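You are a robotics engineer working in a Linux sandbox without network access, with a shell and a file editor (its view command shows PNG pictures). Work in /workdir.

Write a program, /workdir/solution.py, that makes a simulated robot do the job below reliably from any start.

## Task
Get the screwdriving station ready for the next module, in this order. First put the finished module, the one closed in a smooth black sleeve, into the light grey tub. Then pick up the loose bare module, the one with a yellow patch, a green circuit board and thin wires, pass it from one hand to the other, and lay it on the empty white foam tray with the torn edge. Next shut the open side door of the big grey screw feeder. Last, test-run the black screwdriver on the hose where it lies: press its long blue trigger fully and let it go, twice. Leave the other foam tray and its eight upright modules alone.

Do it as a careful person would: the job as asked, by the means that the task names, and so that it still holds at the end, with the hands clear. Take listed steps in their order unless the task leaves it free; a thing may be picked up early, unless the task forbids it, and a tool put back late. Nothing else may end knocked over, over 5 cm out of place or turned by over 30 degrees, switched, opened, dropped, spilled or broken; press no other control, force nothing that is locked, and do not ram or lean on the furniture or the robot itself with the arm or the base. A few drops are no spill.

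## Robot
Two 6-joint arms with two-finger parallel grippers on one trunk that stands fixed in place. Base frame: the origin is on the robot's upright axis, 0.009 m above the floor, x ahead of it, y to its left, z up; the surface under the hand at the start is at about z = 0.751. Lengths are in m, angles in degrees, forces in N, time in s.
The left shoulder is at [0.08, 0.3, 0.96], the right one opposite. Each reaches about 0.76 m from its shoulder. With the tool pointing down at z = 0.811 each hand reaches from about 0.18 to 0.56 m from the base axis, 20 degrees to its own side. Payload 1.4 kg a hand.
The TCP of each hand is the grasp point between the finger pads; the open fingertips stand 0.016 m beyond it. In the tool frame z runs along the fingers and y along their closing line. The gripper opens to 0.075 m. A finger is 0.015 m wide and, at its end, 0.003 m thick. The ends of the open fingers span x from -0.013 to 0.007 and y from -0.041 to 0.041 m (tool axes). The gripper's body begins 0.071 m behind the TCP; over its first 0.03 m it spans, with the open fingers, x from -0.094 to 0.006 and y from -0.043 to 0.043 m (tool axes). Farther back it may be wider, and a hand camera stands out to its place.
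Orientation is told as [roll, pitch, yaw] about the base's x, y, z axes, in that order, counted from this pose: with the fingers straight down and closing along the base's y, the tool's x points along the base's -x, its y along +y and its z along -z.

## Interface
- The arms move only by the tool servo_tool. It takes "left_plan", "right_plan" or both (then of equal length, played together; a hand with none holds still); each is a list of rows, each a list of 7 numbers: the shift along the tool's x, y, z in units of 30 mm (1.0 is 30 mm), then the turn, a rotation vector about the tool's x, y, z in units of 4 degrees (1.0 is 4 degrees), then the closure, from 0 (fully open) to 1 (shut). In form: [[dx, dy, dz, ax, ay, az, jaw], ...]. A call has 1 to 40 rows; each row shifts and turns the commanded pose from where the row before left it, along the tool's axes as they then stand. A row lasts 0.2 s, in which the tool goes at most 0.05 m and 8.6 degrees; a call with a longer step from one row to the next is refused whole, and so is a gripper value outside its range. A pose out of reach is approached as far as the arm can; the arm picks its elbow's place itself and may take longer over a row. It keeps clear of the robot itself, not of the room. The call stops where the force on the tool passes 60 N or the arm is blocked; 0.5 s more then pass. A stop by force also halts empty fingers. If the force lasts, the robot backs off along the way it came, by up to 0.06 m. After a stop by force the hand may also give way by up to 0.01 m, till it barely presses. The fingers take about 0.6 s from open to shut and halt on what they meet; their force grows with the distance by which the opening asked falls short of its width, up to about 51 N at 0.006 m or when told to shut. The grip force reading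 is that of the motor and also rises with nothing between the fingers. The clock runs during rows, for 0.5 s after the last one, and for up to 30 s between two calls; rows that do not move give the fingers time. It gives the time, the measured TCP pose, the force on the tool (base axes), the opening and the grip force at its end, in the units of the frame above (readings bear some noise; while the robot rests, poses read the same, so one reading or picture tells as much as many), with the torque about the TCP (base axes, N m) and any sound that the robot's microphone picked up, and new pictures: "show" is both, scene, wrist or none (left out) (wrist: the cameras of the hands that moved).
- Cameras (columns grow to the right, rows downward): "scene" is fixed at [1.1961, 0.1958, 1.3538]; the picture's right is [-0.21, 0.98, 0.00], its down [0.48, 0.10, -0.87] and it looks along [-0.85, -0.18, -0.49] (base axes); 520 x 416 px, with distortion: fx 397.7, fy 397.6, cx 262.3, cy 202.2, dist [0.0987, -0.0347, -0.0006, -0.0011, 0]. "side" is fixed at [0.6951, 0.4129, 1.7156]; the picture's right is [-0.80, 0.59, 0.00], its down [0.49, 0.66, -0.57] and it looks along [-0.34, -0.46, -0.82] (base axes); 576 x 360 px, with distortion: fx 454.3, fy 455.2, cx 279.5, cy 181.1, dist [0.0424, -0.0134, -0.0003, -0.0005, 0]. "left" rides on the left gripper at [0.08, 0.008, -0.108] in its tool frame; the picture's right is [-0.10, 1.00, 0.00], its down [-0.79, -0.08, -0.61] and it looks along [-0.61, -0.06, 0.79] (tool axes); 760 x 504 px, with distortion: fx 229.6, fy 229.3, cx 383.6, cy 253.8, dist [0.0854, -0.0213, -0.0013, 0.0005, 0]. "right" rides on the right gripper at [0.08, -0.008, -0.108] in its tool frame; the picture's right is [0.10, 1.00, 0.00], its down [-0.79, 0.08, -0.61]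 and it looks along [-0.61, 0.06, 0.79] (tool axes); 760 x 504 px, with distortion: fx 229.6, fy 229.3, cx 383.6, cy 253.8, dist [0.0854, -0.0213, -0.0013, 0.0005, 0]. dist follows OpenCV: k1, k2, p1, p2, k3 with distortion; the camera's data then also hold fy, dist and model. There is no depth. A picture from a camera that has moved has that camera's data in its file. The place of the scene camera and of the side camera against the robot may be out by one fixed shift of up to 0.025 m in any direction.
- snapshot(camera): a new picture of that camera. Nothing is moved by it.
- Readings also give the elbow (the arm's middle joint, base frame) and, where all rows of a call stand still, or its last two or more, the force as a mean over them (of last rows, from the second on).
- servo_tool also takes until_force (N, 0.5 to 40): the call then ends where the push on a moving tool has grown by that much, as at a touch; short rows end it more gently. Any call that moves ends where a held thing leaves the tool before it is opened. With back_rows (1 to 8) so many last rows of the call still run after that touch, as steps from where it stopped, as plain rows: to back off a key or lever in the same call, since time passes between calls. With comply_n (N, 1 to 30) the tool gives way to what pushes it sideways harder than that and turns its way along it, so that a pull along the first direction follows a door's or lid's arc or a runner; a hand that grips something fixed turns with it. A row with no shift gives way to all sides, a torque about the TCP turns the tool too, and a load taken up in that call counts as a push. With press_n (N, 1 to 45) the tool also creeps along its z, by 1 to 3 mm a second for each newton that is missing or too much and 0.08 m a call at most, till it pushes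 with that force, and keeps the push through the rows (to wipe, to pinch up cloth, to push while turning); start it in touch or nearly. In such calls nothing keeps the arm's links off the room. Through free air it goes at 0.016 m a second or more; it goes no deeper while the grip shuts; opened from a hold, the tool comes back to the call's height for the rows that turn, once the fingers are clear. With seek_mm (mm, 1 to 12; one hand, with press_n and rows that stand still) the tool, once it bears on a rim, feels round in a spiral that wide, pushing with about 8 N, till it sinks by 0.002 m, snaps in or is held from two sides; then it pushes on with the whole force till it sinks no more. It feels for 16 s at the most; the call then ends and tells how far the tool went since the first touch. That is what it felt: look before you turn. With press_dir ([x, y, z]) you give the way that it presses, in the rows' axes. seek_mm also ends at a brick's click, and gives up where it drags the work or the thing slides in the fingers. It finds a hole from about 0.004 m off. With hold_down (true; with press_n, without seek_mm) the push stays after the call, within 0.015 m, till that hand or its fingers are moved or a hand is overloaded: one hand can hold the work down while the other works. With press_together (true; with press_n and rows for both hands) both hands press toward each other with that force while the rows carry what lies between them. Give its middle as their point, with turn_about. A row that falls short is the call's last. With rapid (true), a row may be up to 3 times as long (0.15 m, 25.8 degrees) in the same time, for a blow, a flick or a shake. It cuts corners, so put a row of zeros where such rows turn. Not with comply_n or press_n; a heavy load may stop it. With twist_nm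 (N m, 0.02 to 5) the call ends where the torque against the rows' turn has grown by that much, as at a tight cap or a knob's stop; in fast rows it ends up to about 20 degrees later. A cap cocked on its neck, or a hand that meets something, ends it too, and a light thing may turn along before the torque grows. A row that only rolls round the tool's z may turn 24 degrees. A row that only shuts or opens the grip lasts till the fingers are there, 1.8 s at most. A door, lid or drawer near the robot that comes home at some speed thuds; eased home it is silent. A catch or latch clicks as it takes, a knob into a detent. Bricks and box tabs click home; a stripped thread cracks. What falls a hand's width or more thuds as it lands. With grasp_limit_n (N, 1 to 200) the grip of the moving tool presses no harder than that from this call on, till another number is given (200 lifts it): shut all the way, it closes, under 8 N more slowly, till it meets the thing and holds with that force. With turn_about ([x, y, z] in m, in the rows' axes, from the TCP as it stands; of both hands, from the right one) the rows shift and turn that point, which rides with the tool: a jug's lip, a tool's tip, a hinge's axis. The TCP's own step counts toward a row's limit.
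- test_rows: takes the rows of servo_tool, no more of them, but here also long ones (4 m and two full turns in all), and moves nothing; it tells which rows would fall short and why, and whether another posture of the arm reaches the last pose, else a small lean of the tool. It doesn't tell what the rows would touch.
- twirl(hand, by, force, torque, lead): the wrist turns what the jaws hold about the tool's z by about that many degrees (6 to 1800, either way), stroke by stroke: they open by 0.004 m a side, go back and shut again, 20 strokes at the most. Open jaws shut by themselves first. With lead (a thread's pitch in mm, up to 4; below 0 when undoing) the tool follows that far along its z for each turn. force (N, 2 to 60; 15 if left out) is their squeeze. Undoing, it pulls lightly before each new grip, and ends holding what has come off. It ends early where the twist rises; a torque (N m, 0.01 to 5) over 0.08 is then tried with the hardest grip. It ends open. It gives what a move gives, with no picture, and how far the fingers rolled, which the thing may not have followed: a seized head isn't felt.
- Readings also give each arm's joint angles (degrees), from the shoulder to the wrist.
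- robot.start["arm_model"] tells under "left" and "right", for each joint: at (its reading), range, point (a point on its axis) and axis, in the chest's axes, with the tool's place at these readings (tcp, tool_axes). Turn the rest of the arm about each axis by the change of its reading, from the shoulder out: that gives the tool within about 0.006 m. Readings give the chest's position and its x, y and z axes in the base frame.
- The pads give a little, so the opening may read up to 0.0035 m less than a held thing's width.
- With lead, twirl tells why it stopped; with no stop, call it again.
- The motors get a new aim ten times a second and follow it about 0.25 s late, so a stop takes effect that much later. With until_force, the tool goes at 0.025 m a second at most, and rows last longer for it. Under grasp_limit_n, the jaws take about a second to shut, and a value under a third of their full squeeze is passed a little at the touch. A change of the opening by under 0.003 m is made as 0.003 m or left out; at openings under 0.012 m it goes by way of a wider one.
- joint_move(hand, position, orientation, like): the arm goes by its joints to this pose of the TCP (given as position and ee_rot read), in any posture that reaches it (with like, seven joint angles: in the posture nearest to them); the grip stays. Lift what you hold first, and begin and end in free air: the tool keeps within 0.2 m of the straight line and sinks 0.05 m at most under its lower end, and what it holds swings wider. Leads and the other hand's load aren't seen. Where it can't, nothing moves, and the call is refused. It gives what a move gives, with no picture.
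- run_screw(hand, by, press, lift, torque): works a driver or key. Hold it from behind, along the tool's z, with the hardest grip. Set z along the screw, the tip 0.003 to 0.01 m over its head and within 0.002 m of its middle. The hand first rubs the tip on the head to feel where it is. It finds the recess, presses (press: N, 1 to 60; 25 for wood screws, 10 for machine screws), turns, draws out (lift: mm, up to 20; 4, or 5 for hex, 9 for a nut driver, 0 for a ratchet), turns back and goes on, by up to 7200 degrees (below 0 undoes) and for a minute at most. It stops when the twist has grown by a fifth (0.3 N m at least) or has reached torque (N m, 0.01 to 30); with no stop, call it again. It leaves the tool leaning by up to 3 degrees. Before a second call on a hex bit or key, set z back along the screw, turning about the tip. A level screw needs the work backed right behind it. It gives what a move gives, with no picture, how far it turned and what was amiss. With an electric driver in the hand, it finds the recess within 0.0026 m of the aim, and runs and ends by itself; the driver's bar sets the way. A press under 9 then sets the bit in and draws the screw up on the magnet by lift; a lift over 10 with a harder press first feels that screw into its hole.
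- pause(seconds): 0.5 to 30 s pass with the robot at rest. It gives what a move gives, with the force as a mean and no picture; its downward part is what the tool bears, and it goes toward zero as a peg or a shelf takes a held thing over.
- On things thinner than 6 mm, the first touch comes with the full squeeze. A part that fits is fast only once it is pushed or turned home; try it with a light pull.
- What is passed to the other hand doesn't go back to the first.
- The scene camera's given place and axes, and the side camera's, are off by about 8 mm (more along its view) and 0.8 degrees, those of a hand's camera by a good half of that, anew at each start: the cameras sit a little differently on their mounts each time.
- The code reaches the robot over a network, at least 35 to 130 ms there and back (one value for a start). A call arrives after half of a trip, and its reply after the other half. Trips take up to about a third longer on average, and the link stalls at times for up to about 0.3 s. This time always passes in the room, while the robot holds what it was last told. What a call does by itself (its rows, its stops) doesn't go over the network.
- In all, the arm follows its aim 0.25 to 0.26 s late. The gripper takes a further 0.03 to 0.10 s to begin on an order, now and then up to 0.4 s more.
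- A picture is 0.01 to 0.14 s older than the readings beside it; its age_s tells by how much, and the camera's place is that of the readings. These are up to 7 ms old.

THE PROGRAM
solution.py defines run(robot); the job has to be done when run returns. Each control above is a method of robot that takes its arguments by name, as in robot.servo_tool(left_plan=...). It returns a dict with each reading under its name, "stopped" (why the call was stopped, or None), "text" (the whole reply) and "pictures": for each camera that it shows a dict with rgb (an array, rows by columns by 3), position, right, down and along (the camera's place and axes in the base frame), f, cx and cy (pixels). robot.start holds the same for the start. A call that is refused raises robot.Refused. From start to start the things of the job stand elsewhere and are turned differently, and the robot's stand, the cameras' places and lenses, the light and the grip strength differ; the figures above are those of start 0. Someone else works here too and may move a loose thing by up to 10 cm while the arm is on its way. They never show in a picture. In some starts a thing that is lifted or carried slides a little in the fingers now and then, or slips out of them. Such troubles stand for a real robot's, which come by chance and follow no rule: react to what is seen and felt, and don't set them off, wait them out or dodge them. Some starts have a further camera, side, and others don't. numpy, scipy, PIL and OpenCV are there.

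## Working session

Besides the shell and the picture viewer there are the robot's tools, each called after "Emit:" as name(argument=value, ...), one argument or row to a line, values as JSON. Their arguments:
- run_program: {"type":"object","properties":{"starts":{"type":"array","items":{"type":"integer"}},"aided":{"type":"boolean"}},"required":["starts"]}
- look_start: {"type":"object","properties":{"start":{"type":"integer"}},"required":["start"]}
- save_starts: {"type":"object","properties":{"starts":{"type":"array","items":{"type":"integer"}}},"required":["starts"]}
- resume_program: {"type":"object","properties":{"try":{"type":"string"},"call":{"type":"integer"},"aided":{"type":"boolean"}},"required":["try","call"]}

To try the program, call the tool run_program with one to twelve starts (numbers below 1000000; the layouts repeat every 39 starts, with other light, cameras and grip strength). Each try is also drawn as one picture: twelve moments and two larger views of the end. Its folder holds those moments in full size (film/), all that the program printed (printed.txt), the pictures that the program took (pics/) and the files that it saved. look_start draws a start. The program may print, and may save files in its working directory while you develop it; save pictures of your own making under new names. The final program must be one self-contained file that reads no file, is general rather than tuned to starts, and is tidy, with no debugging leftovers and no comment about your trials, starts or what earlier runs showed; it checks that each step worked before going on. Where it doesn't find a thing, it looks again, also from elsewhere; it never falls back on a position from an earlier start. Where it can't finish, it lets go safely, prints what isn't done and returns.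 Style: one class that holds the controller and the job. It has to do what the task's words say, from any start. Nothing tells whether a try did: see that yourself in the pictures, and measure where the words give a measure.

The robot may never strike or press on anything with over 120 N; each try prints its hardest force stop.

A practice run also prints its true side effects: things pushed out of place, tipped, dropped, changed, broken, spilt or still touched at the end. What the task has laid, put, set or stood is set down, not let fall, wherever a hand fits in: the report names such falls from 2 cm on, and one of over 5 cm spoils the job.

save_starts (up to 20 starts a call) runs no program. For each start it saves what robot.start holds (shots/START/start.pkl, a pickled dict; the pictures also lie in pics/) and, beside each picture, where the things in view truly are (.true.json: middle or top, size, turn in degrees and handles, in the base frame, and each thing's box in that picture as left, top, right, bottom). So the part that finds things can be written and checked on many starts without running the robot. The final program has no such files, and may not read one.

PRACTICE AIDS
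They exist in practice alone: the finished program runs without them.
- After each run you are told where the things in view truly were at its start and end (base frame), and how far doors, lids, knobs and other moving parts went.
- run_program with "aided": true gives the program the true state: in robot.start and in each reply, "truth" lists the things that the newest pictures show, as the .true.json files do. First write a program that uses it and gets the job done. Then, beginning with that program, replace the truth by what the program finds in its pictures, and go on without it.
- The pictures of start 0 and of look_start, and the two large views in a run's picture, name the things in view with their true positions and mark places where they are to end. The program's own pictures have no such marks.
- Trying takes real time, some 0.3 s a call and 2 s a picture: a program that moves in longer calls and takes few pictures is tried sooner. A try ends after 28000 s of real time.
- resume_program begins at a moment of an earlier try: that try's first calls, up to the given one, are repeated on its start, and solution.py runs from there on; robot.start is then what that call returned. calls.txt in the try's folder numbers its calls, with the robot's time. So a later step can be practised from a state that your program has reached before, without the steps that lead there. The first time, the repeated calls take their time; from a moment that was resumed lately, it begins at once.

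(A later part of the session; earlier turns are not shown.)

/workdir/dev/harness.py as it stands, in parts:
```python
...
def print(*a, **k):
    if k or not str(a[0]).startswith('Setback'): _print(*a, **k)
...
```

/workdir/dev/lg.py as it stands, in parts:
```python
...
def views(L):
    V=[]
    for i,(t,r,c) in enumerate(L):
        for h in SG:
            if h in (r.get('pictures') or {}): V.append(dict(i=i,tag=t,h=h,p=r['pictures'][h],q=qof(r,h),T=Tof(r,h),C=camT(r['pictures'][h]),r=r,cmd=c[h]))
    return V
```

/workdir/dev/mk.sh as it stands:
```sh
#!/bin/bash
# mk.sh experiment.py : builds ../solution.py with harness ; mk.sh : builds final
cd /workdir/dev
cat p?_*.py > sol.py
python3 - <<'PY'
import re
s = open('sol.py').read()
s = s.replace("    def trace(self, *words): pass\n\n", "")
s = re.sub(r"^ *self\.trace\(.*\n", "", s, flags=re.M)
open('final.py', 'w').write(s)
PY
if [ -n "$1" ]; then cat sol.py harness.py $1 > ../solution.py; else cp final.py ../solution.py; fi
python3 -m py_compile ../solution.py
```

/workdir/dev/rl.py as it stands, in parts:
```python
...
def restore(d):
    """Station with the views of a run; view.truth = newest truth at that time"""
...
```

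Emit:
run_program(
  starts=[510,3073,3053,3092,3014,3056,3029,3089],
  aided=true,
)

```text
start 510: the program ran to its end; ended at 306 s after 149 calls; force stops 0; side effects: none; picture: runs/040_start510/film.png
truly, at the start (base frame, m): sleeved module middle [0.356, -0.103, 0.775], turned -61.0 degrees; pass tub middle [0.373, 0.246, 0.784], turned 95.0 degrees; electronics module middle [0.447, 0.105, 0.775], turned 139.0 degrees; torn foam tray middle [0.685, 0.033, 0.774], turned 93.0 degrees; separator door middle [0.628, -0.204, 0.981], turned to 40.0 degrees (shut 0.0, open 110.0); screwdriver trigger middle [0.441, -0.266, 0.809], turned to -0.0 degrees (shut 0.0, open 3.0); screwdriver direction switch middle [0.391, -0.301, 0.806], slid to -0.004 (shut -0.004, open 0.004); auto-feed screwdriver middle [0.483, -0.216, 0.788], turned -141.0 degrees; clear screw tube middle [0.502, -0.263, 0.829]; screwdriver hose bundle middle [0.514, -0.384, 0.774]; round sticker middle [0.591, 0.173, 0.767], turned -21.0 degrees; tape strip middle [0.543, 0.11, 0.767], turned -92.0 degrees; feeder power switch middle [0.581, -0.384, 1.081], turned to 24.0 degrees (shut -24.0, open 24.0); vibration dial middle [0.608, -0.313, 1.075], turned to 0.0 degrees (shut -110.0, open 110.0); screw feeder middle [0.713, -0.361, 0.917], turned -175.0 degrees; counter reset button middle [0.649, -0.372, 1.068], slid to -0.0 (shut 0.0, open 0.002)
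truly, at the end (base frame, m): sleeved module middle [0.38, 0.247, 0.779], turned 10.0 degrees; pass tub middle [0.373, 0.246, 0.784], turned 95.0 degrees; electronics module middle [0.689, 0.036, 0.788], turned -27.0 degrees; torn foam tray middle [0.685, 0.033, 0.774], turned 93.0 degrees; separator door middle [0.618, -0.246, 0.981], turned to 0.0 degrees (shut 0.0, open 110.0); screwdriver trigger middle [0.441, -0.266, 0.809], turned to -0.0 degrees (shut 0.0, open 3.0); screwdriver direction switch middle [0.391, -0.301, 0.806], slid to -0.004 (shut -0.004, open 0.004); screwdriver hose bundle middle [0.514, -0.384, 0.774]; clear screw tube middle [0.502, -0.263, 0.83]; feeder power switch middle [0.581, -0.384, 1.081], turned to 24.0 degrees (shut -24.0, open 24.0); auto-feed screwdriver middle [0.483, -0.216, 0.788], turned -141.0 degrees; module holder middle [0.532, 0.684, 0.783], turned -88.0 degrees; vibration dial middle [0.608, -0.313, 1.075], turned to -0.0 degrees (shut -110.0, open 110.0)
truly, parts that move: separator door turns from 0 (shut) to 110 (open) degrees: 40 at the start, 0 to 40 on the way, 0 at the end; screwdriver trigger turns from 0 (shut) to 3 (open) degrees: -0 at the start, -0 to 3.4 on the way, -0 at the end; screwdriver direction switch slides from -4 (shut) to 4 (open) mm: -4 at the start, -4 to -4 on the way, -4 at the end; feeder power switch turns from -24 (shut) to 24 (open) degrees: 24 at the start, 24 to 24 on the way, 24 at the end; vibration dial turns from -110 (shut) to 110 (open) degrees: 0 at the start, 0 to 0 on the way, -0 at the end; counter reset button slides from 0 (shut) to 2 (open) mm: -0 at the start, -0 to -0 on the way, -0 at the end; manual feed button slides from 0 (shut) to 2 (open) mm: -0 at the start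, -0 to -0 on the way, -0 at the end; change bit button slides from 0 (shut) to 2 (open) mm: -0 at the start, -0 to -0 on the way, -0 at the end
The job is done.

start 3073: the program ran to its end; ended at 372 s after 178 calls; force stops 0; side effects: none; picture: runs/040_start3073/film.png
truly, at the start (base frame, m): sleeved module middle [0.381, 0.238, 0.774], turned -13.0 degrees; pass tub middle [0.207, 0.547, 0.782], turned -105.0 degrees; electronics module middle [0.285, 0.314, 0.775], turned 25.0 degrees; torn foam tray middle [0.495, 0.593, 0.773], turned -13.0 degrees; separator door middle [0.639, 0.373, 0.98], turned to 40.0 degrees (shut 0.0, open 110.0); screwdriver trigger middle [0.561, 0.192, 0.808], turned to -0.0 degrees (shut 0.0, open 3.0); auto-feed screwdriver middle [0.551, 0.257, 0.788], turned -93.0 degrees; clear screw tube middle [0.599, 0.24, 0.829]; screwdriver direction switch middle [0.553, 0.131, 0.806], slid to -0.004 (shut -0.004, open 0.004); tape strip middle [0.347, 0.519, 0.766], turned -43.0 degrees; round sticker middle [0.332, 0.596, 0.766], turned 27.0 degrees; screwdriver hose bundle middle [0.686, 0.169, 0.773]; vibration dial middle [0.707, 0.286, 1.074], turned to 0.0 degrees (shut -110.0, open 110.0); manual feed button middle [0.732, 0.436, 0.824], slid to -0.0 (shut 0.0, open 0.002); change bit button middle [0.731, 0.434, 0.798], slid to -0.0 (shut 0.0, open 0.002); screw feeder middle [0.812, 0.332, 0.916], turned -126.0 degrees
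truly, at the end (base frame, m): sleeved module middle [0.205, 0.545, 0.778], turned -20.0 degrees; pass tub middle [0.207, 0.547, 0.782], turned -105.0 degrees; electronics module middle [0.497, 0.612, 0.789], turned 40.0 degrees; torn foam tray middle [0.495, 0.593, 0.773], turned -13.0 degrees; separator door middle [0.663, 0.338, 0.98], turned to 0.0 degrees (shut 0.0, open 110.0); screwdriver trigger middle [0.561, 0.192, 0.808], turned to -0.0 degrees (shut 0.0, open 3.0); tape strip middle [0.347, 0.519, 0.766], turned -43.0 degrees; round sticker middle [0.332, 0.596, 0.766], turned 27.0 degrees
truly, parts that move: separator door turns from 0 (shut) to 110 (open) degrees: 40 at the start, 0 to 40 on the way, 0 at the end; screwdriver trigger turns from 0 (shut) to 3 (open) degrees: -0 at the start, -0 to 3.4 on the way, -0 at the end; screwdriver direction switch slides from -4 (shut) to 4 (open) mm: -4 at the start, -4 to -4 on the way, -4 at the end; vibration dial turns from -110 (shut) to 110 (open) degrees: 0 at the start, 0 to 0 on the way, -0 at the end; manual feed button slides from 0 (shut) to 2 (open) mm: -0 at the start, -0 to -0 on the way, -0 at the end; change bit button slides from 0 (shut) to 2 (open) mm: -0 at the start, -0 to -0 on the way, -0 at the end; feeder power switch turns from -24 (shut) to 24 (open) degrees: 24 at the start, 24 to 24 on the way, 24 at the end; hopper lid turns from 0 (shut) to 108 (open) degrees: -0 at the start, -0 to -0 on the way, -0 at the end
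The job is done.

start 3053: the program ran to its end; ended at 369 s after 191 calls; force stops 0; side effects: none; picture: runs/040_start3053/film.png
truly, at the start (base frame, m): sleeved module middle [0.451, 0.128, 0.777], turned -22.0 degrees; pass tub middle [0.445, 0.386, 0.786], turned -31.0 degrees; electronics module middle [0.488, 0.237, 0.777], turned 32.0 degrees; torn foam tray middle [0.668, 0.49, 0.775], turned -5.0 degrees; separator door middle [0.726, 0.227, 0.982], turned to 44.6 degrees (shut 0.0, open 110.0); screwdriver trigger middle [0.621, 0.055, 0.811], turned to -0.0 degrees (shut 0.0, open 3.0); round sticker middle [0.458, 0.49, 0.769], turned 18.0 degrees; auto-feed screwdriver middle [0.622, 0.121, 0.79], turned -102.0 degrees; clear screw tube middle [0.666, 0.096, 0.831]; screwdriver direction switch middle [0.605, -0.004, 0.808], slid to -0.004 (shut -0.004, open 0.004); manual feed button middle [0.829, 0.269, 0.826], slid to -0.0 (shut 0.0, open 0.002); change bit button middle [0.827, 0.268, 0.8], slid to -0.0 (shut 0.0, open 0.002)
truly, at the end (base frame, m): sleeved module middle [0.445, 0.387, 0.781], turned 60.0 degrees; pass tub middle [0.445, 0.386, 0.786], turned -31.0 degrees; electronics module middle [0.663, 0.505, 0.791], turned 27.0 degrees; torn foam tray middle [0.668, 0.49, 0.775], turned -5.0 degrees; separator door middle [0.745, 0.183, 0.982], turned to 0.0 degrees (shut 0.0, open 110.0); screwdriver trigger middle [0.621, 0.055, 0.811], turned to -0.0 degrees (shut 0.0, open 3.0); round sticker middle [0.458, 0.49, 0.769], turned 18.0 degrees; module holder middle [0.089, 0.847, 0.784], turned -49.0 degrees
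truly, parts that move: separator door turns from 0 (shut) to 110 (open) degrees: 44.6 at the start, 0 to 44.6 on the way, 0 at the end; screwdriver trigger turns from 0 (shut) to 3 (open) degrees: -0 at the start, -0 to 3.4 on the way, -0 at the end; screwdriver direction switch slides from -4 (shut) to 4 (open) mm: -4 at the start, -4 to -4 on the way, -4 at the end; manual feed button slides from 0 (shut) to 2 (open) mm: -0 at the start, -0 to -0 on the way, -0 at the end; change bit button slides from 0 (shut) to 2 (open) mm: -0 at the start, -0 to -0 on the way, -0 at the end; vibration dial turns from -110 (shut) to 110 (open) degrees: 0 at the start, 0 to 0 on the way, -0 at the end; hopper lid turns from 0 (shut) to 108 (open) degrees: -0 at the start, -0 to -0 on the way, -0 at the end; feeder power switch turns from -24 (shut) to 24 (open) degrees: 24 at the start, 24 to 24 on the way, 24 at the end
The job is done.

start 3092: the program ran to its end; ended at 364 s after 188 calls; force stops 0; side effects: none; picture: runs/040_start3092/film.png
truly, at the start (base frame, m): sleeved module middle [0.451, 0.128, 0.777], turned -22.0 degrees; pass tub middle [0.445, 0.386, 0.786], turned -31.0 degrees; electronics module middle [0.488, 0.237, 0.777], turned 32.0 degrees; torn foam tray middle [0.668, 0.49, 0.775], turned -5.0 degrees; separator door middle [0.726, 0.227, 0.982], turned to 44.6 degrees (shut 0.0, open 110.0); screwdriver trigger middle [0.621, 0.055, 0.811], turned to -0.0 degrees (shut 0.0, open 3.0); round sticker middle [0.458, 0.49, 0.769], turned 18.0 degrees; auto-feed screwdriver middle [0.622, 0.121, 0.79], turned -102.0 degrees; clear screw tube middle [0.666, 0.096, 0.831]; screwdriver direction switch middle [0.605,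 -0.004, 0.808], slid to -0.004 (shut -0.004, open 0.004)
truly, at the end (base frame, m): sleeved module middle [0.443, 0.384, 0.781], turned 59.0 degrees; pass tub middle [0.445, 0.386, 0.786], turned -31.0 degrees; electronics module middle [0.667, 0.498, 0.791], turned 17.0 degrees; torn foam tray middle [0.668, 0.49, 0.775], turned -5.0 degrees; separator door middle [0.745, 0.183, 0.982], turned to -0.0 degrees (shut 0.0, open 110.0); screwdriver trigger middle [0.621, 0.055, 0.811], turned to -0.0 degrees (shut 0.0, open 3.0); module holder middle [0.089, 0.847, 0.784], turned -49.0 degrees
truly, parts that move: separator door turns from 0 (shut) to 110 (open) degrees: 44.6 at the start, -0 to 44.6 on the way, -0 at the end; screwdriver trigger turns from 0 (shut) to 3 (open) degrees: -0 at the start, -0 to 3.4 on the way, -0 at the end; screwdriver direction switch slides from -4 (shut) to 4 (open) mm: -4 at the start, -4 to -4 on the way, -4 at the end; vibration dial turns from -110 (shut) to 110 (open) degrees: 0 at the start, 0 to 0 on the way, -0 at the end; manual feed button slides from 0 (shut) to 2 (open) mm: -0 at the start, -0 to -0 on the way, -0 at the end; change bit button slides from 0 (shut) to 2 (open) mm: -0 at the start, -0 to -0 on the way, -0 at the end; hopper lid turns from 0 (shut) to 108 (open) degrees: -0 at the start, -0 to -0 on the way, -0 at the end; feeder power switch turns from -24 (shut) to 24 (open) degrees: 24 at the start, 24 to 24 on the way, 24 at the end
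The job is done.

start 3014: the program ran to its end; ended at 352 s after 180 calls; force stops 0; side effects: none; picture: runs/040_start3014/film.png
truly, at the start (base frame, m): sleeved module middle [0.451, 0.128, 0.777], turned -22.0 degrees; pass tub middle [0.445, 0.386, 0.786], turned -31.0 degrees; electronics module middle [0.488, 0.237, 0.777], turned 32.0 degrees; torn foam tray middle [0.668, 0.49, 0.775], turned -5.0 degrees; separator door middle [0.726, 0.227, 0.982], turned to 44.6 degrees (shut 0.0, open 110.0); screwdriver trigger middle [0.621, 0.055, 0.811], turned to -0.0 degrees (shut 0.0, open 3.0); round sticker middle [0.458, 0.49, 0.769], turned 18.0 degrees; auto-feed screwdriver middle [0.622, 0.121, 0.79], turned -102.0 degrees; clear screw tube middle [0.666, 0.096, 0.831]; screwdriver direction switch middle [0.605, -0.004, 0.808], slid to -0.004 (shut -0.004, open 0.004); manual feed button middle [0.829, 0.269, 0.826], slid to -0.0 (shut 0.0, open 0.002); change bit button middle [0.827, 0.268, 0.8], slid to -0.0 (shut 0.0, open 0.002)
truly, at the end (base frame, m): sleeved module middle [0.443, 0.387, 0.781], turned 60.0 degrees; pass tub middle [0.445, 0.386, 0.786], turned -31.0 degrees; electronics module middle [0.667, 0.502, 0.791], turned 17.0 degrees; torn foam tray middle [0.668, 0.49, 0.775], turned -5.0 degrees; separator door middle [0.745, 0.183, 0.982], turned to -0.0 degrees (shut 0.0, open 110.0); screwdriver trigger middle [0.621, 0.055, 0.811], turned to -0.0 degrees (shut 0.0, open 3.0); round sticker middle [0.458, 0.49, 0.769], turned 18.0 degrees; module holder middle [0.089, 0.847, 0.784], turned -49.0 degrees
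truly, parts that move: separator door turns from 0 (shut) to 110 (open) degrees: 44.6 at the start, -0 to 44.6 on the way, -0 at the end; screwdriver trigger turns from 0 (shut) to 3 (open) degrees: -0 at the start, -0 to 3.4 on the way, -0 at the end; screwdriver direction switch slides from -4 (shut) to 4 (open) mm: -4 at the start, -4 to -4 on the way, -4 at the end; manual feed button slides from 0 (shut) to 2 (open) mm: -0 at the start, -0 to -0 on the way, -0 at the end; change bit button slides from 0 (shut) to 2 (open) mm: -0 at the start, -0 to -0 on the way, -0 at the end; vibration dial turns from -110 (shut) to 110 (open) degrees: 0 at the start, 0 to 0 on the way, -0 at the end; hopper lid turns from 0 (shut) to 108 (open) degrees: -0 at the start, -0 to -0 on the way, -0 at the end; feeder power switch turns from -24 (shut) to 24 (open) degrees: 24 at the start, 24 to 24 on the way, 24 at the end
The job is done.

start 3056: the program ran to its end; ended at 327 s after 156 calls; force stops 0; side effects: none; picture: runs/040_start3056/film.png
truly, at the start (base frame, m): sleeved module middle [0.323, -0.172, 0.777], turned -59.0 degrees; pass tub middle [0.321, 0.17, 0.785], turned 4.0 degrees; electronics module middle [0.29, -0.064, 0.777], turned -13.0 degrees; torn foam tray middle [0.712, -0.112, 0.775], turned -66.0 degrees; separator door middle [0.595, -0.269, 0.982], turned to 33.6 degrees (shut 0.0, open 110.0); screwdriver trigger middle [0.414, -0.332, 0.811], turned to -0.0 degrees (shut 0.0, open 3.0); auto-feed screwdriver middle [0.454, -0.28, 0.79], turned -139.0 degrees; clear screw tube middle [0.475, -0.326, 0.831]; screwdriver hose bundle middle [0.494, -0.433, 0.776]; round sticker middle [0.547, 0.113, 0.768], turned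 -19.0 degrees; tape strip middle [0.501, 0.048, 0.768], turned -90.0 degrees; vibration dial middle [0.583, -0.373, 1.076], turned to 0.0 degrees (shut -110.0, open 110.0); module holder middle [0.468, 0.621, 0.784], turned -86.0 degrees; feeder power switch middle [0.558, -0.444, 1.083], turned to 24.0 degrees (shut -24.0, open 24.0); reject tub middle [0.689, 0.507, 0.785], turned -85.0 degrees; screw feeder middle [0.689, -0.416, 0.918], turned -172.0 degrees
truly, at the end (base frame, m): sleeved module middle [0.315, 0.173, 0.781], turned -90.0 degrees; pass tub middle [0.321, 0.17, 0.785], turned 4.0 degrees; electronics module middle [0.722, -0.095, 0.791], turned -1.0 degrees; torn foam tray middle [0.712, -0.112, 0.775], turned -66.0 degrees; separator door middle [0.59, -0.305, 0.982], turned to 0.0 degrees (shut 0.0, open 110.0); screwdriver trigger middle [0.414, -0.332, 0.811], turned to -0.0 degrees (shut 0.0, open 3.0); screwdriver direction switch middle [0.365, -0.369, 0.808], slid to -0.004 (shut -0.004, open 0.004); clear screw tube middle [0.475, -0.326, 0.831]; auto-feed screwdriver middle [0.454, -0.28, 0.79], turned -139.0 degrees; screwdriver hose bundle middle [0.494, -0.433, 0.776]; feeder power switch middle [0.558, -0.444, 1.083], turned to 24.0 degrees (shut -24.0, open 24.0); module holder middle [0.468, 0.621, 0.784], turned -86.0 degrees; vibration dial middle [0.583, -0.373, 1.076], turned to -0.0 degrees (shut -110.0, open 110.0); counter reset button middle [0.626, -0.429, 1.07], slid to -0.0 (shut 0.0, open 0.002)
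truly, parts that move: separator door turns from 0 (shut) to 110 (open) degrees: 33.6 at the start, 0 to 33.6 on the way, 0 at the end; screwdriver trigger turns from 0 (shut) to 3 (open) degrees: -0 at the start, -0 to 3.4 on the way, -0 at the end; vibration dial turns from -110 (shut) to 110 (open) degrees: 0 at the start, 0 to 0 on the way, -0 at the end; feeder power switch turns from -24 (shut) to 24 (open) degrees: 24 at the start, 24 to 24 on the way, 24 at the end; counter reset button slides from 0 (shut) to 2 (open) mm: -0 at the start, -0 to -0 on the way, -0 at the end; manual feed button slides from 0 (shut) to 2 (open) mm: -0 at the start, -0 to -0 on the way, -0 at the end; screwdriver direction switch slides from -4 (shut) to 4 (open) mm: -4 at the start, -4 to -4 on the way, -4 at the end; change bit button slides from 0 (shut) to 2 (open) mm: -0 at the start, -0 to -0 on the way, -0 at the end
The job is done.

start 3029: the program ran to its end; ended at 280 s after 144 calls; force stops 0; side effects: none; picture: runs/040_start3029/film.png
truly, at the start (base frame, m): sleeved module middle [0.361, -0.068, 0.763], turned -59.0 degrees; pass tub middle [0.464, 0.275, 0.771], turned 92.0 degrees; electronics module middle [0.428, 0.141, 0.763], turned -45.0 degrees; torn foam tray middle [0.692, 0.097, 0.761], turned -69.0 degrees; separator door middle [0.641, -0.153, 0.968], turned to 48.1 degrees (shut 0.0, open 110.0); screwdriver trigger middle [0.452, -0.228, 0.797], turned to -0.0 degrees (shut 0.0, open 3.0); screwdriver direction switch middle [0.403, -0.265, 0.794], slid to -0.004 (shut -0.004, open 0.004); auto-feed screwdriver middle [0.492, -0.177, 0.776], turned -139.0 degrees; clear screw tube middle [0.513, -0.223, 0.817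]; round sticker middle [0.587, 0.216, 0.754], turned -19.0 degrees; tape strip middle [0.541, 0.151, 0.754], turned -90.0 degrees; screwdriver hose bundle middle [0.541, -0.335, 0.762]; feeder power switch middle [0.595, -0.341, 1.069], turned to 24.0 degrees (shut -24.0, open 24.0); vibration dial middle [0.62, -0.27, 1.062], turned to 0.0 degrees (shut -110.0, open 110.0); screw feeder middle [0.726, -0.314, 0.904], turned -173.0 degrees
truly, at the end (base frame, m): sleeved module middle [0.459, 0.275, 0.767], turned -10.0 degrees; pass tub middle [0.464, 0.275, 0.771], turned 92.0 degrees; electronics module middle [0.707, 0.109, 0.777], turned -22.0 degrees; torn foam tray middle [0.692, 0.097, 0.761], turned -69.0 degrees; separator door middle [0.628, -0.203, 0.968], turned to -0.0 degrees (shut 0.0, open 110.0); screwdriver trigger middle [0.452, -0.228, 0.797], turned to -0.0 degrees (shut 0.0, open 3.0); screwdriver direction switch middle [0.403, -0.265, 0.794], slid to -0.004 (shut -0.004, open 0.004); screwdriver hose bundle middle [0.541, -0.335, 0.762]; feeder power switch middle [0.595, -0.341, 1.069], turned to 24.0 degrees (shut -24.0, open 24.0); clear screw tube middle [0.513, -0.223, 0.817]; auto-feed screwdriver middle [0.492, -0.177, 0.776], turned -139.0 degrees; module holder middle [0.512, 0.724, 0.769], turned -86.0 degrees
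truly, parts that move: separator door turns from 0 (shut) to 110 (open) degrees: 48.1 at the start, -0 to 48.1 on the way, -0 at the end; screwdriver trigger turns from 0 (shut) to 3 (open) degrees: -0 at the start, -0 to 3.4 on the way, -0 at the end; screwdriver direction switch slides from -4 (shut) to 4 (open) mm: -4 at the start, -4 to -4 on the way, -4 at the end; feeder power switch turns from -24 (shut) to 24 (open) degrees: 24 at the start, 24 to 24 on the way, 24 at the end; vibration dial turns from -110 (shut) to 110 (open) degrees: 0 at the start, 0 to 0 on the way, 0 at the end; counter reset button slides from 0 (shut) to 2 (open) mm: -0 at the start, -0 to -0 on the way, -0 at the end; manual feed button slides from 0 (shut) to 2 (open) mm: -0 at the start, -0 to -0 on the way, -0 at the end; change bit button slides from 0 (shut) to 2 (open) mm: -0 at the start, -0 to -0 on the way, -0 at the end
The job is done.

start 3089: the program ran to its end; ended at 275 s after 140 calls; force stops 0; side effects: none; picture: runs/040_start3089/film.png
truly, at the start (base frame, m): sleeved module middle [0.347, -0.113, 0.775], turned -58.0 degrees; pass tub middle [0.381, 0.233, 0.783], turned 33.0 degrees; electronics module middle [0.448, 0.013, 0.775], turned -167.0 degrees; torn foam tray middle [0.684, 0.06, 0.773], turned 73.0 degrees; separator door middle [0.627, -0.195, 0.98], turned to 43.7 degrees (shut 0.0, open 110.0); screwdriver trigger middle [0.443, -0.272, 0.809], turned to -0.0 degrees (shut 0.0, open 3.0); screwdriver direction switch middle [0.395, -0.31, 0.806], slid to -0.004 (shut -0.004, open 0.004); auto-feed screwdriver middle [0.482, -0.219, 0.788], turned -138.0 degrees; clear screw tube middle [0.504, -0.265, 0.829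]; round sticker middle [0.565, 0.176, 0.767], turned -18.0 degrees; tape strip middle [0.521, 0.11, 0.767], turned -88.0 degrees; screwdriver hose bundle middle [0.53, -0.381, 0.774]; feeder power switch middle [0.59, -0.381, 1.081], turned to 24.0 degrees (shut -24.0, open 24.0); vibration dial middle [0.613, -0.309, 1.075], turned to 0.0 degrees (shut -110.0, open 110.0); screw feeder middle [0.72, -0.35, 0.916], turned -171.0 degrees; counter reset button middle [0.657, -0.365, 1.068], slid to -0.0 (shut 0.0, open 0.002)
truly, at the end (base frame, m): sleeved module middle [0.378, 0.232, 0.779], turned -59.0 degrees; pass tub middle [0.381, 0.233, 0.783], turned 33.0 degrees; electronics module middle [0.692, 0.057, 0.789], turned -41.0 degrees; torn foam tray middle [0.685, 0.06, 0.773], turned 73.0 degrees; separator door middle [0.618, -0.241, 0.98], turned to -0.0 degrees (shut 0.0, open 110.0); screwdriver trigger middle [0.443, -0.272, 0.809], turned to -0.0 degrees (shut 0.0, open 3.0); screwdriver direction switch middle [0.395, -0.31, 0.806], slid to -0.004 (shut -0.004, open 0.004); clear screw tube middle [0.504, -0.265, 0.829]; screwdriver hose bundle middle [0.53, -0.381, 0.774]; module holder middle [0.474, 0.681, 0.783], turned -85.0 degrees; auto-feed screwdriver middle [0.482, -0.219, 0.788], turned -138.0 degrees; feeder power switch middle [0.59, -0.381, 1.081], turned to 24.0 degrees (shut -24.0, open 24.0); vibration dial middle [0.613, -0.309, 1.075], turned to -0.0 degrees (shut -110.0, open 110.0)
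truly, parts that move: separator door turns from 0 (shut) to 110 (open) degrees: 43.7 at the start, -0 to 43.7 on the way, -0 at the end; screwdriver trigger turns from 0 (shut) to 3 (open) degrees: -0 at the start, -0 to 3.4 on the way, -0 at the end; screwdriver direction switch slides from -4 (shut) to 4 (open) mm: -4 at the start, -4 to -4 on the way, -4 at the end; feeder power switch turns from -24 (shut) to 24 (open) degrees: 24 at the start, 24 to 24 on the way, 24 at the end; vibration dial turns from -110 (shut) to 110 (open) degrees: 0 at the start, 0 to 0 on the way, -0 at the end; counter reset button slides from 0 (shut) to 2 (open) mm: -0 at the start, -0 to -0 on the way, -0 at the end; manual feed button slides from 0 (shut) to 2 (open) mm: -0 at the start, -0 to -0 on the way, -0 at the end; change bit button slides from 0 (shut) to 2 (open) mm: -0 at the start, -0 to -0 on the way, -0 at the end
The job is done.
```

```bash
cd /workdir/dev; python3 rev.py '040*' | cut -c1-330; python3 - <<'EOF'
from rl import *
for D in sorted(glob.glob('/workdir/runs/040*')):
    st=restore(os.path.basename(D));n=np.zeros(len(st.views),int)
    for i,j in st.matches: n[i]+=1;n[j]+=1
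    print(D[-5:],'links',''.join(str(min(k,9)) for k in n),'mat%',int(100*np.mean([v.mat.mean() for v in st.views[:7]])),int(100*np.mean([v.mat.mean() for v in st.views[7:14]])))
EOF
```

```text
== 040_start3014
   c.sleev 0.83/0; grip 33,21,2,35; c.tub 0.89/2; h.sleev 1.6; c.bare 0.89/1,0.85/2,0.47/5; h.bare 0,0,3.2; in hand 0.88,0.85; c.tray 0.87/4; door 42/0.95,-1/1.21; c.screw 0.91/2
   63 v21 t118:[63 v21 t118] nudge_toward bare module right
   144:attempt>shut_door ['click']
== 040_start3029
   c.sleev 0.82/0; grip 34,2,34; c.tub 0.88/3; h.sleev 1.9; c.bare 0.55/3; in hand 0.92,0.89; c.tray 0.84/10; h.bare 2.6; door 44/1.11,-2/1.18; c.screw 0.92/4
   107:attempt>shut_door ['click']
== 040_start3053
   c.sleev 0.83/0; grip 33,21,2,35; c.tub 0.9/2; h.sleev 1.6; c.bare 0.79/2,0.86/1,0.54/5; h.bare 0,0,3.1; in hand 0.83,0.8; c.tray 0.9/4; door 44/0.93,1/1.09; c.screw 0.93/1
   59 v21 t118:[59 v21 t118] nudge_toward bare module right
   147:attempt>shut_door ['click']
== 040_start3056
   c.sleev 0.82/1; grip 34,20,2,35; c.tub 0.84/8; h.sleev 1.7; c.bare 0.79/3,0.44/2; h.bare 0,1.9; in hand 0.85,0.79; c.tray 0.9/1; door 31/1.14,3/0.84; c.screw 0.9/0
   38:locate>look_closely>look_at r F17 | 128:attempt>shut_door l F17 | 130:attempt>shut_door ['click']
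== 040_start3073
   c.sleev 0.78/0; grip 32,21,2,35; c.tub 0.76/3; h.sleev 2.1; c.bare -0.33/11,0.9/2,0.9/1,0.44/1; h.bare 0,0,0,2.6; in hand 0.92,0.82; c.tray 0.82/11; door 39/1.07,1/1.20; c.screw 0.93/0
   60 v21 t117:!! the bare module is not where it was None
   68 v24 t141:[68 v24 t141] nudge_toward bare module right
   147:attempt>shut_door ['click']
== 040_start3089
   c.sleev 0.82/1; grip 32,2,36; c.tub 0.9/5; h.sleev 2; c.bare 0.34/0; in hand 0.93,0.9; c.tray 0.92/8; h.bare 2.1; door 43/1.09,-3/1.14; c.screw 0.91/2
   38:locate>look_closely>look_at l F17 | 109:attempt>shut_door ['click']
== 040_start3092
   c.sleev 0.82/1; grip 33,21,3,35; c.tub 0.88/1; h.sleev 1.6; c.bare 0.79/2,0.87/2,0.6/4; h.bare 0,0,2.2; in hand 0.88,0.86; c.tray 0.88/3; door 43/0.95,-4/1.15; c.screw 0.93/1
   61 v21 t117:[61 v21 t117] nudge_toward bare module right
   144:attempt>shut_door ['click']
== 040_start510
   c.sleev 0.83/1; grip 35,2,35; c.tub 0.9/4; h.sleev 1.7; c.bare 0.7/1; in hand 0.84,0.84; c.tray 0.85/5; h.bare 3.1; door 37/0.81,-1/0.93; c.screw 0.91/5
   110:attempt>shut_door ['click']
t3014 links 99999999999999898667567969876660046676466 mat% 49 45
t3029 links 999999999999996666666666006607666 mat% 43 47
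t3053 links 99999999999999769666567969876660046666066 mat% 46 42
t3056 links 9999999999999978666866666760066006775 mat% 41 43
t3073 links 799999999999995796659697667666766600346766666 mat% 41 42
t3089 links 999999999999996666665666006685566 mat% 47 43
t3092 links 999999999999998976677667689766600543676766 mat% 41 38
rt510 links 999999999999997766764576006673675 mat% 57 47
```

```bash
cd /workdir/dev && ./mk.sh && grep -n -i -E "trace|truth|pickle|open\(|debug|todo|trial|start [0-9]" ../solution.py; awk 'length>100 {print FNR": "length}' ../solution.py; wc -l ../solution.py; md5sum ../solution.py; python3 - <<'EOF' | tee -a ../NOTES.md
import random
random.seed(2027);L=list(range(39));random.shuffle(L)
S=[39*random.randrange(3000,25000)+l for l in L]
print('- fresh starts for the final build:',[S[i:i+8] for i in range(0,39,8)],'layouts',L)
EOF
```

```text
1811 ../solution.py
fcc0ce0f38785b551f8d2352e810cb70  ../solution.py
- fresh starts for the final build: [[901364, 275937, 361651, 196037, 532624, 725095, 446915, 788150], [242517, 466503, 646647, 610036, 842886, 231585, 343606, 465673], [868313, 209378, 217447, 944338, 899428, 833581, 759527, 652186], [204225, 744363, 410717, 395100, 162103, 265388, 504189, 869616], [922400, 764932, 965504, 232128, 804458, 153065, 864948]] layouts [35, 12, 4, 23, 1, 7, 14, 38, 15, 24, 27, 37, 18, 3, 16, 13, 17, 26, 22, 31, 10, 34, 2, 28, 21, 9, 8, 30, 19, 32, 36, 33, 11, 25, 20, 0, 5, 29, 6]
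```

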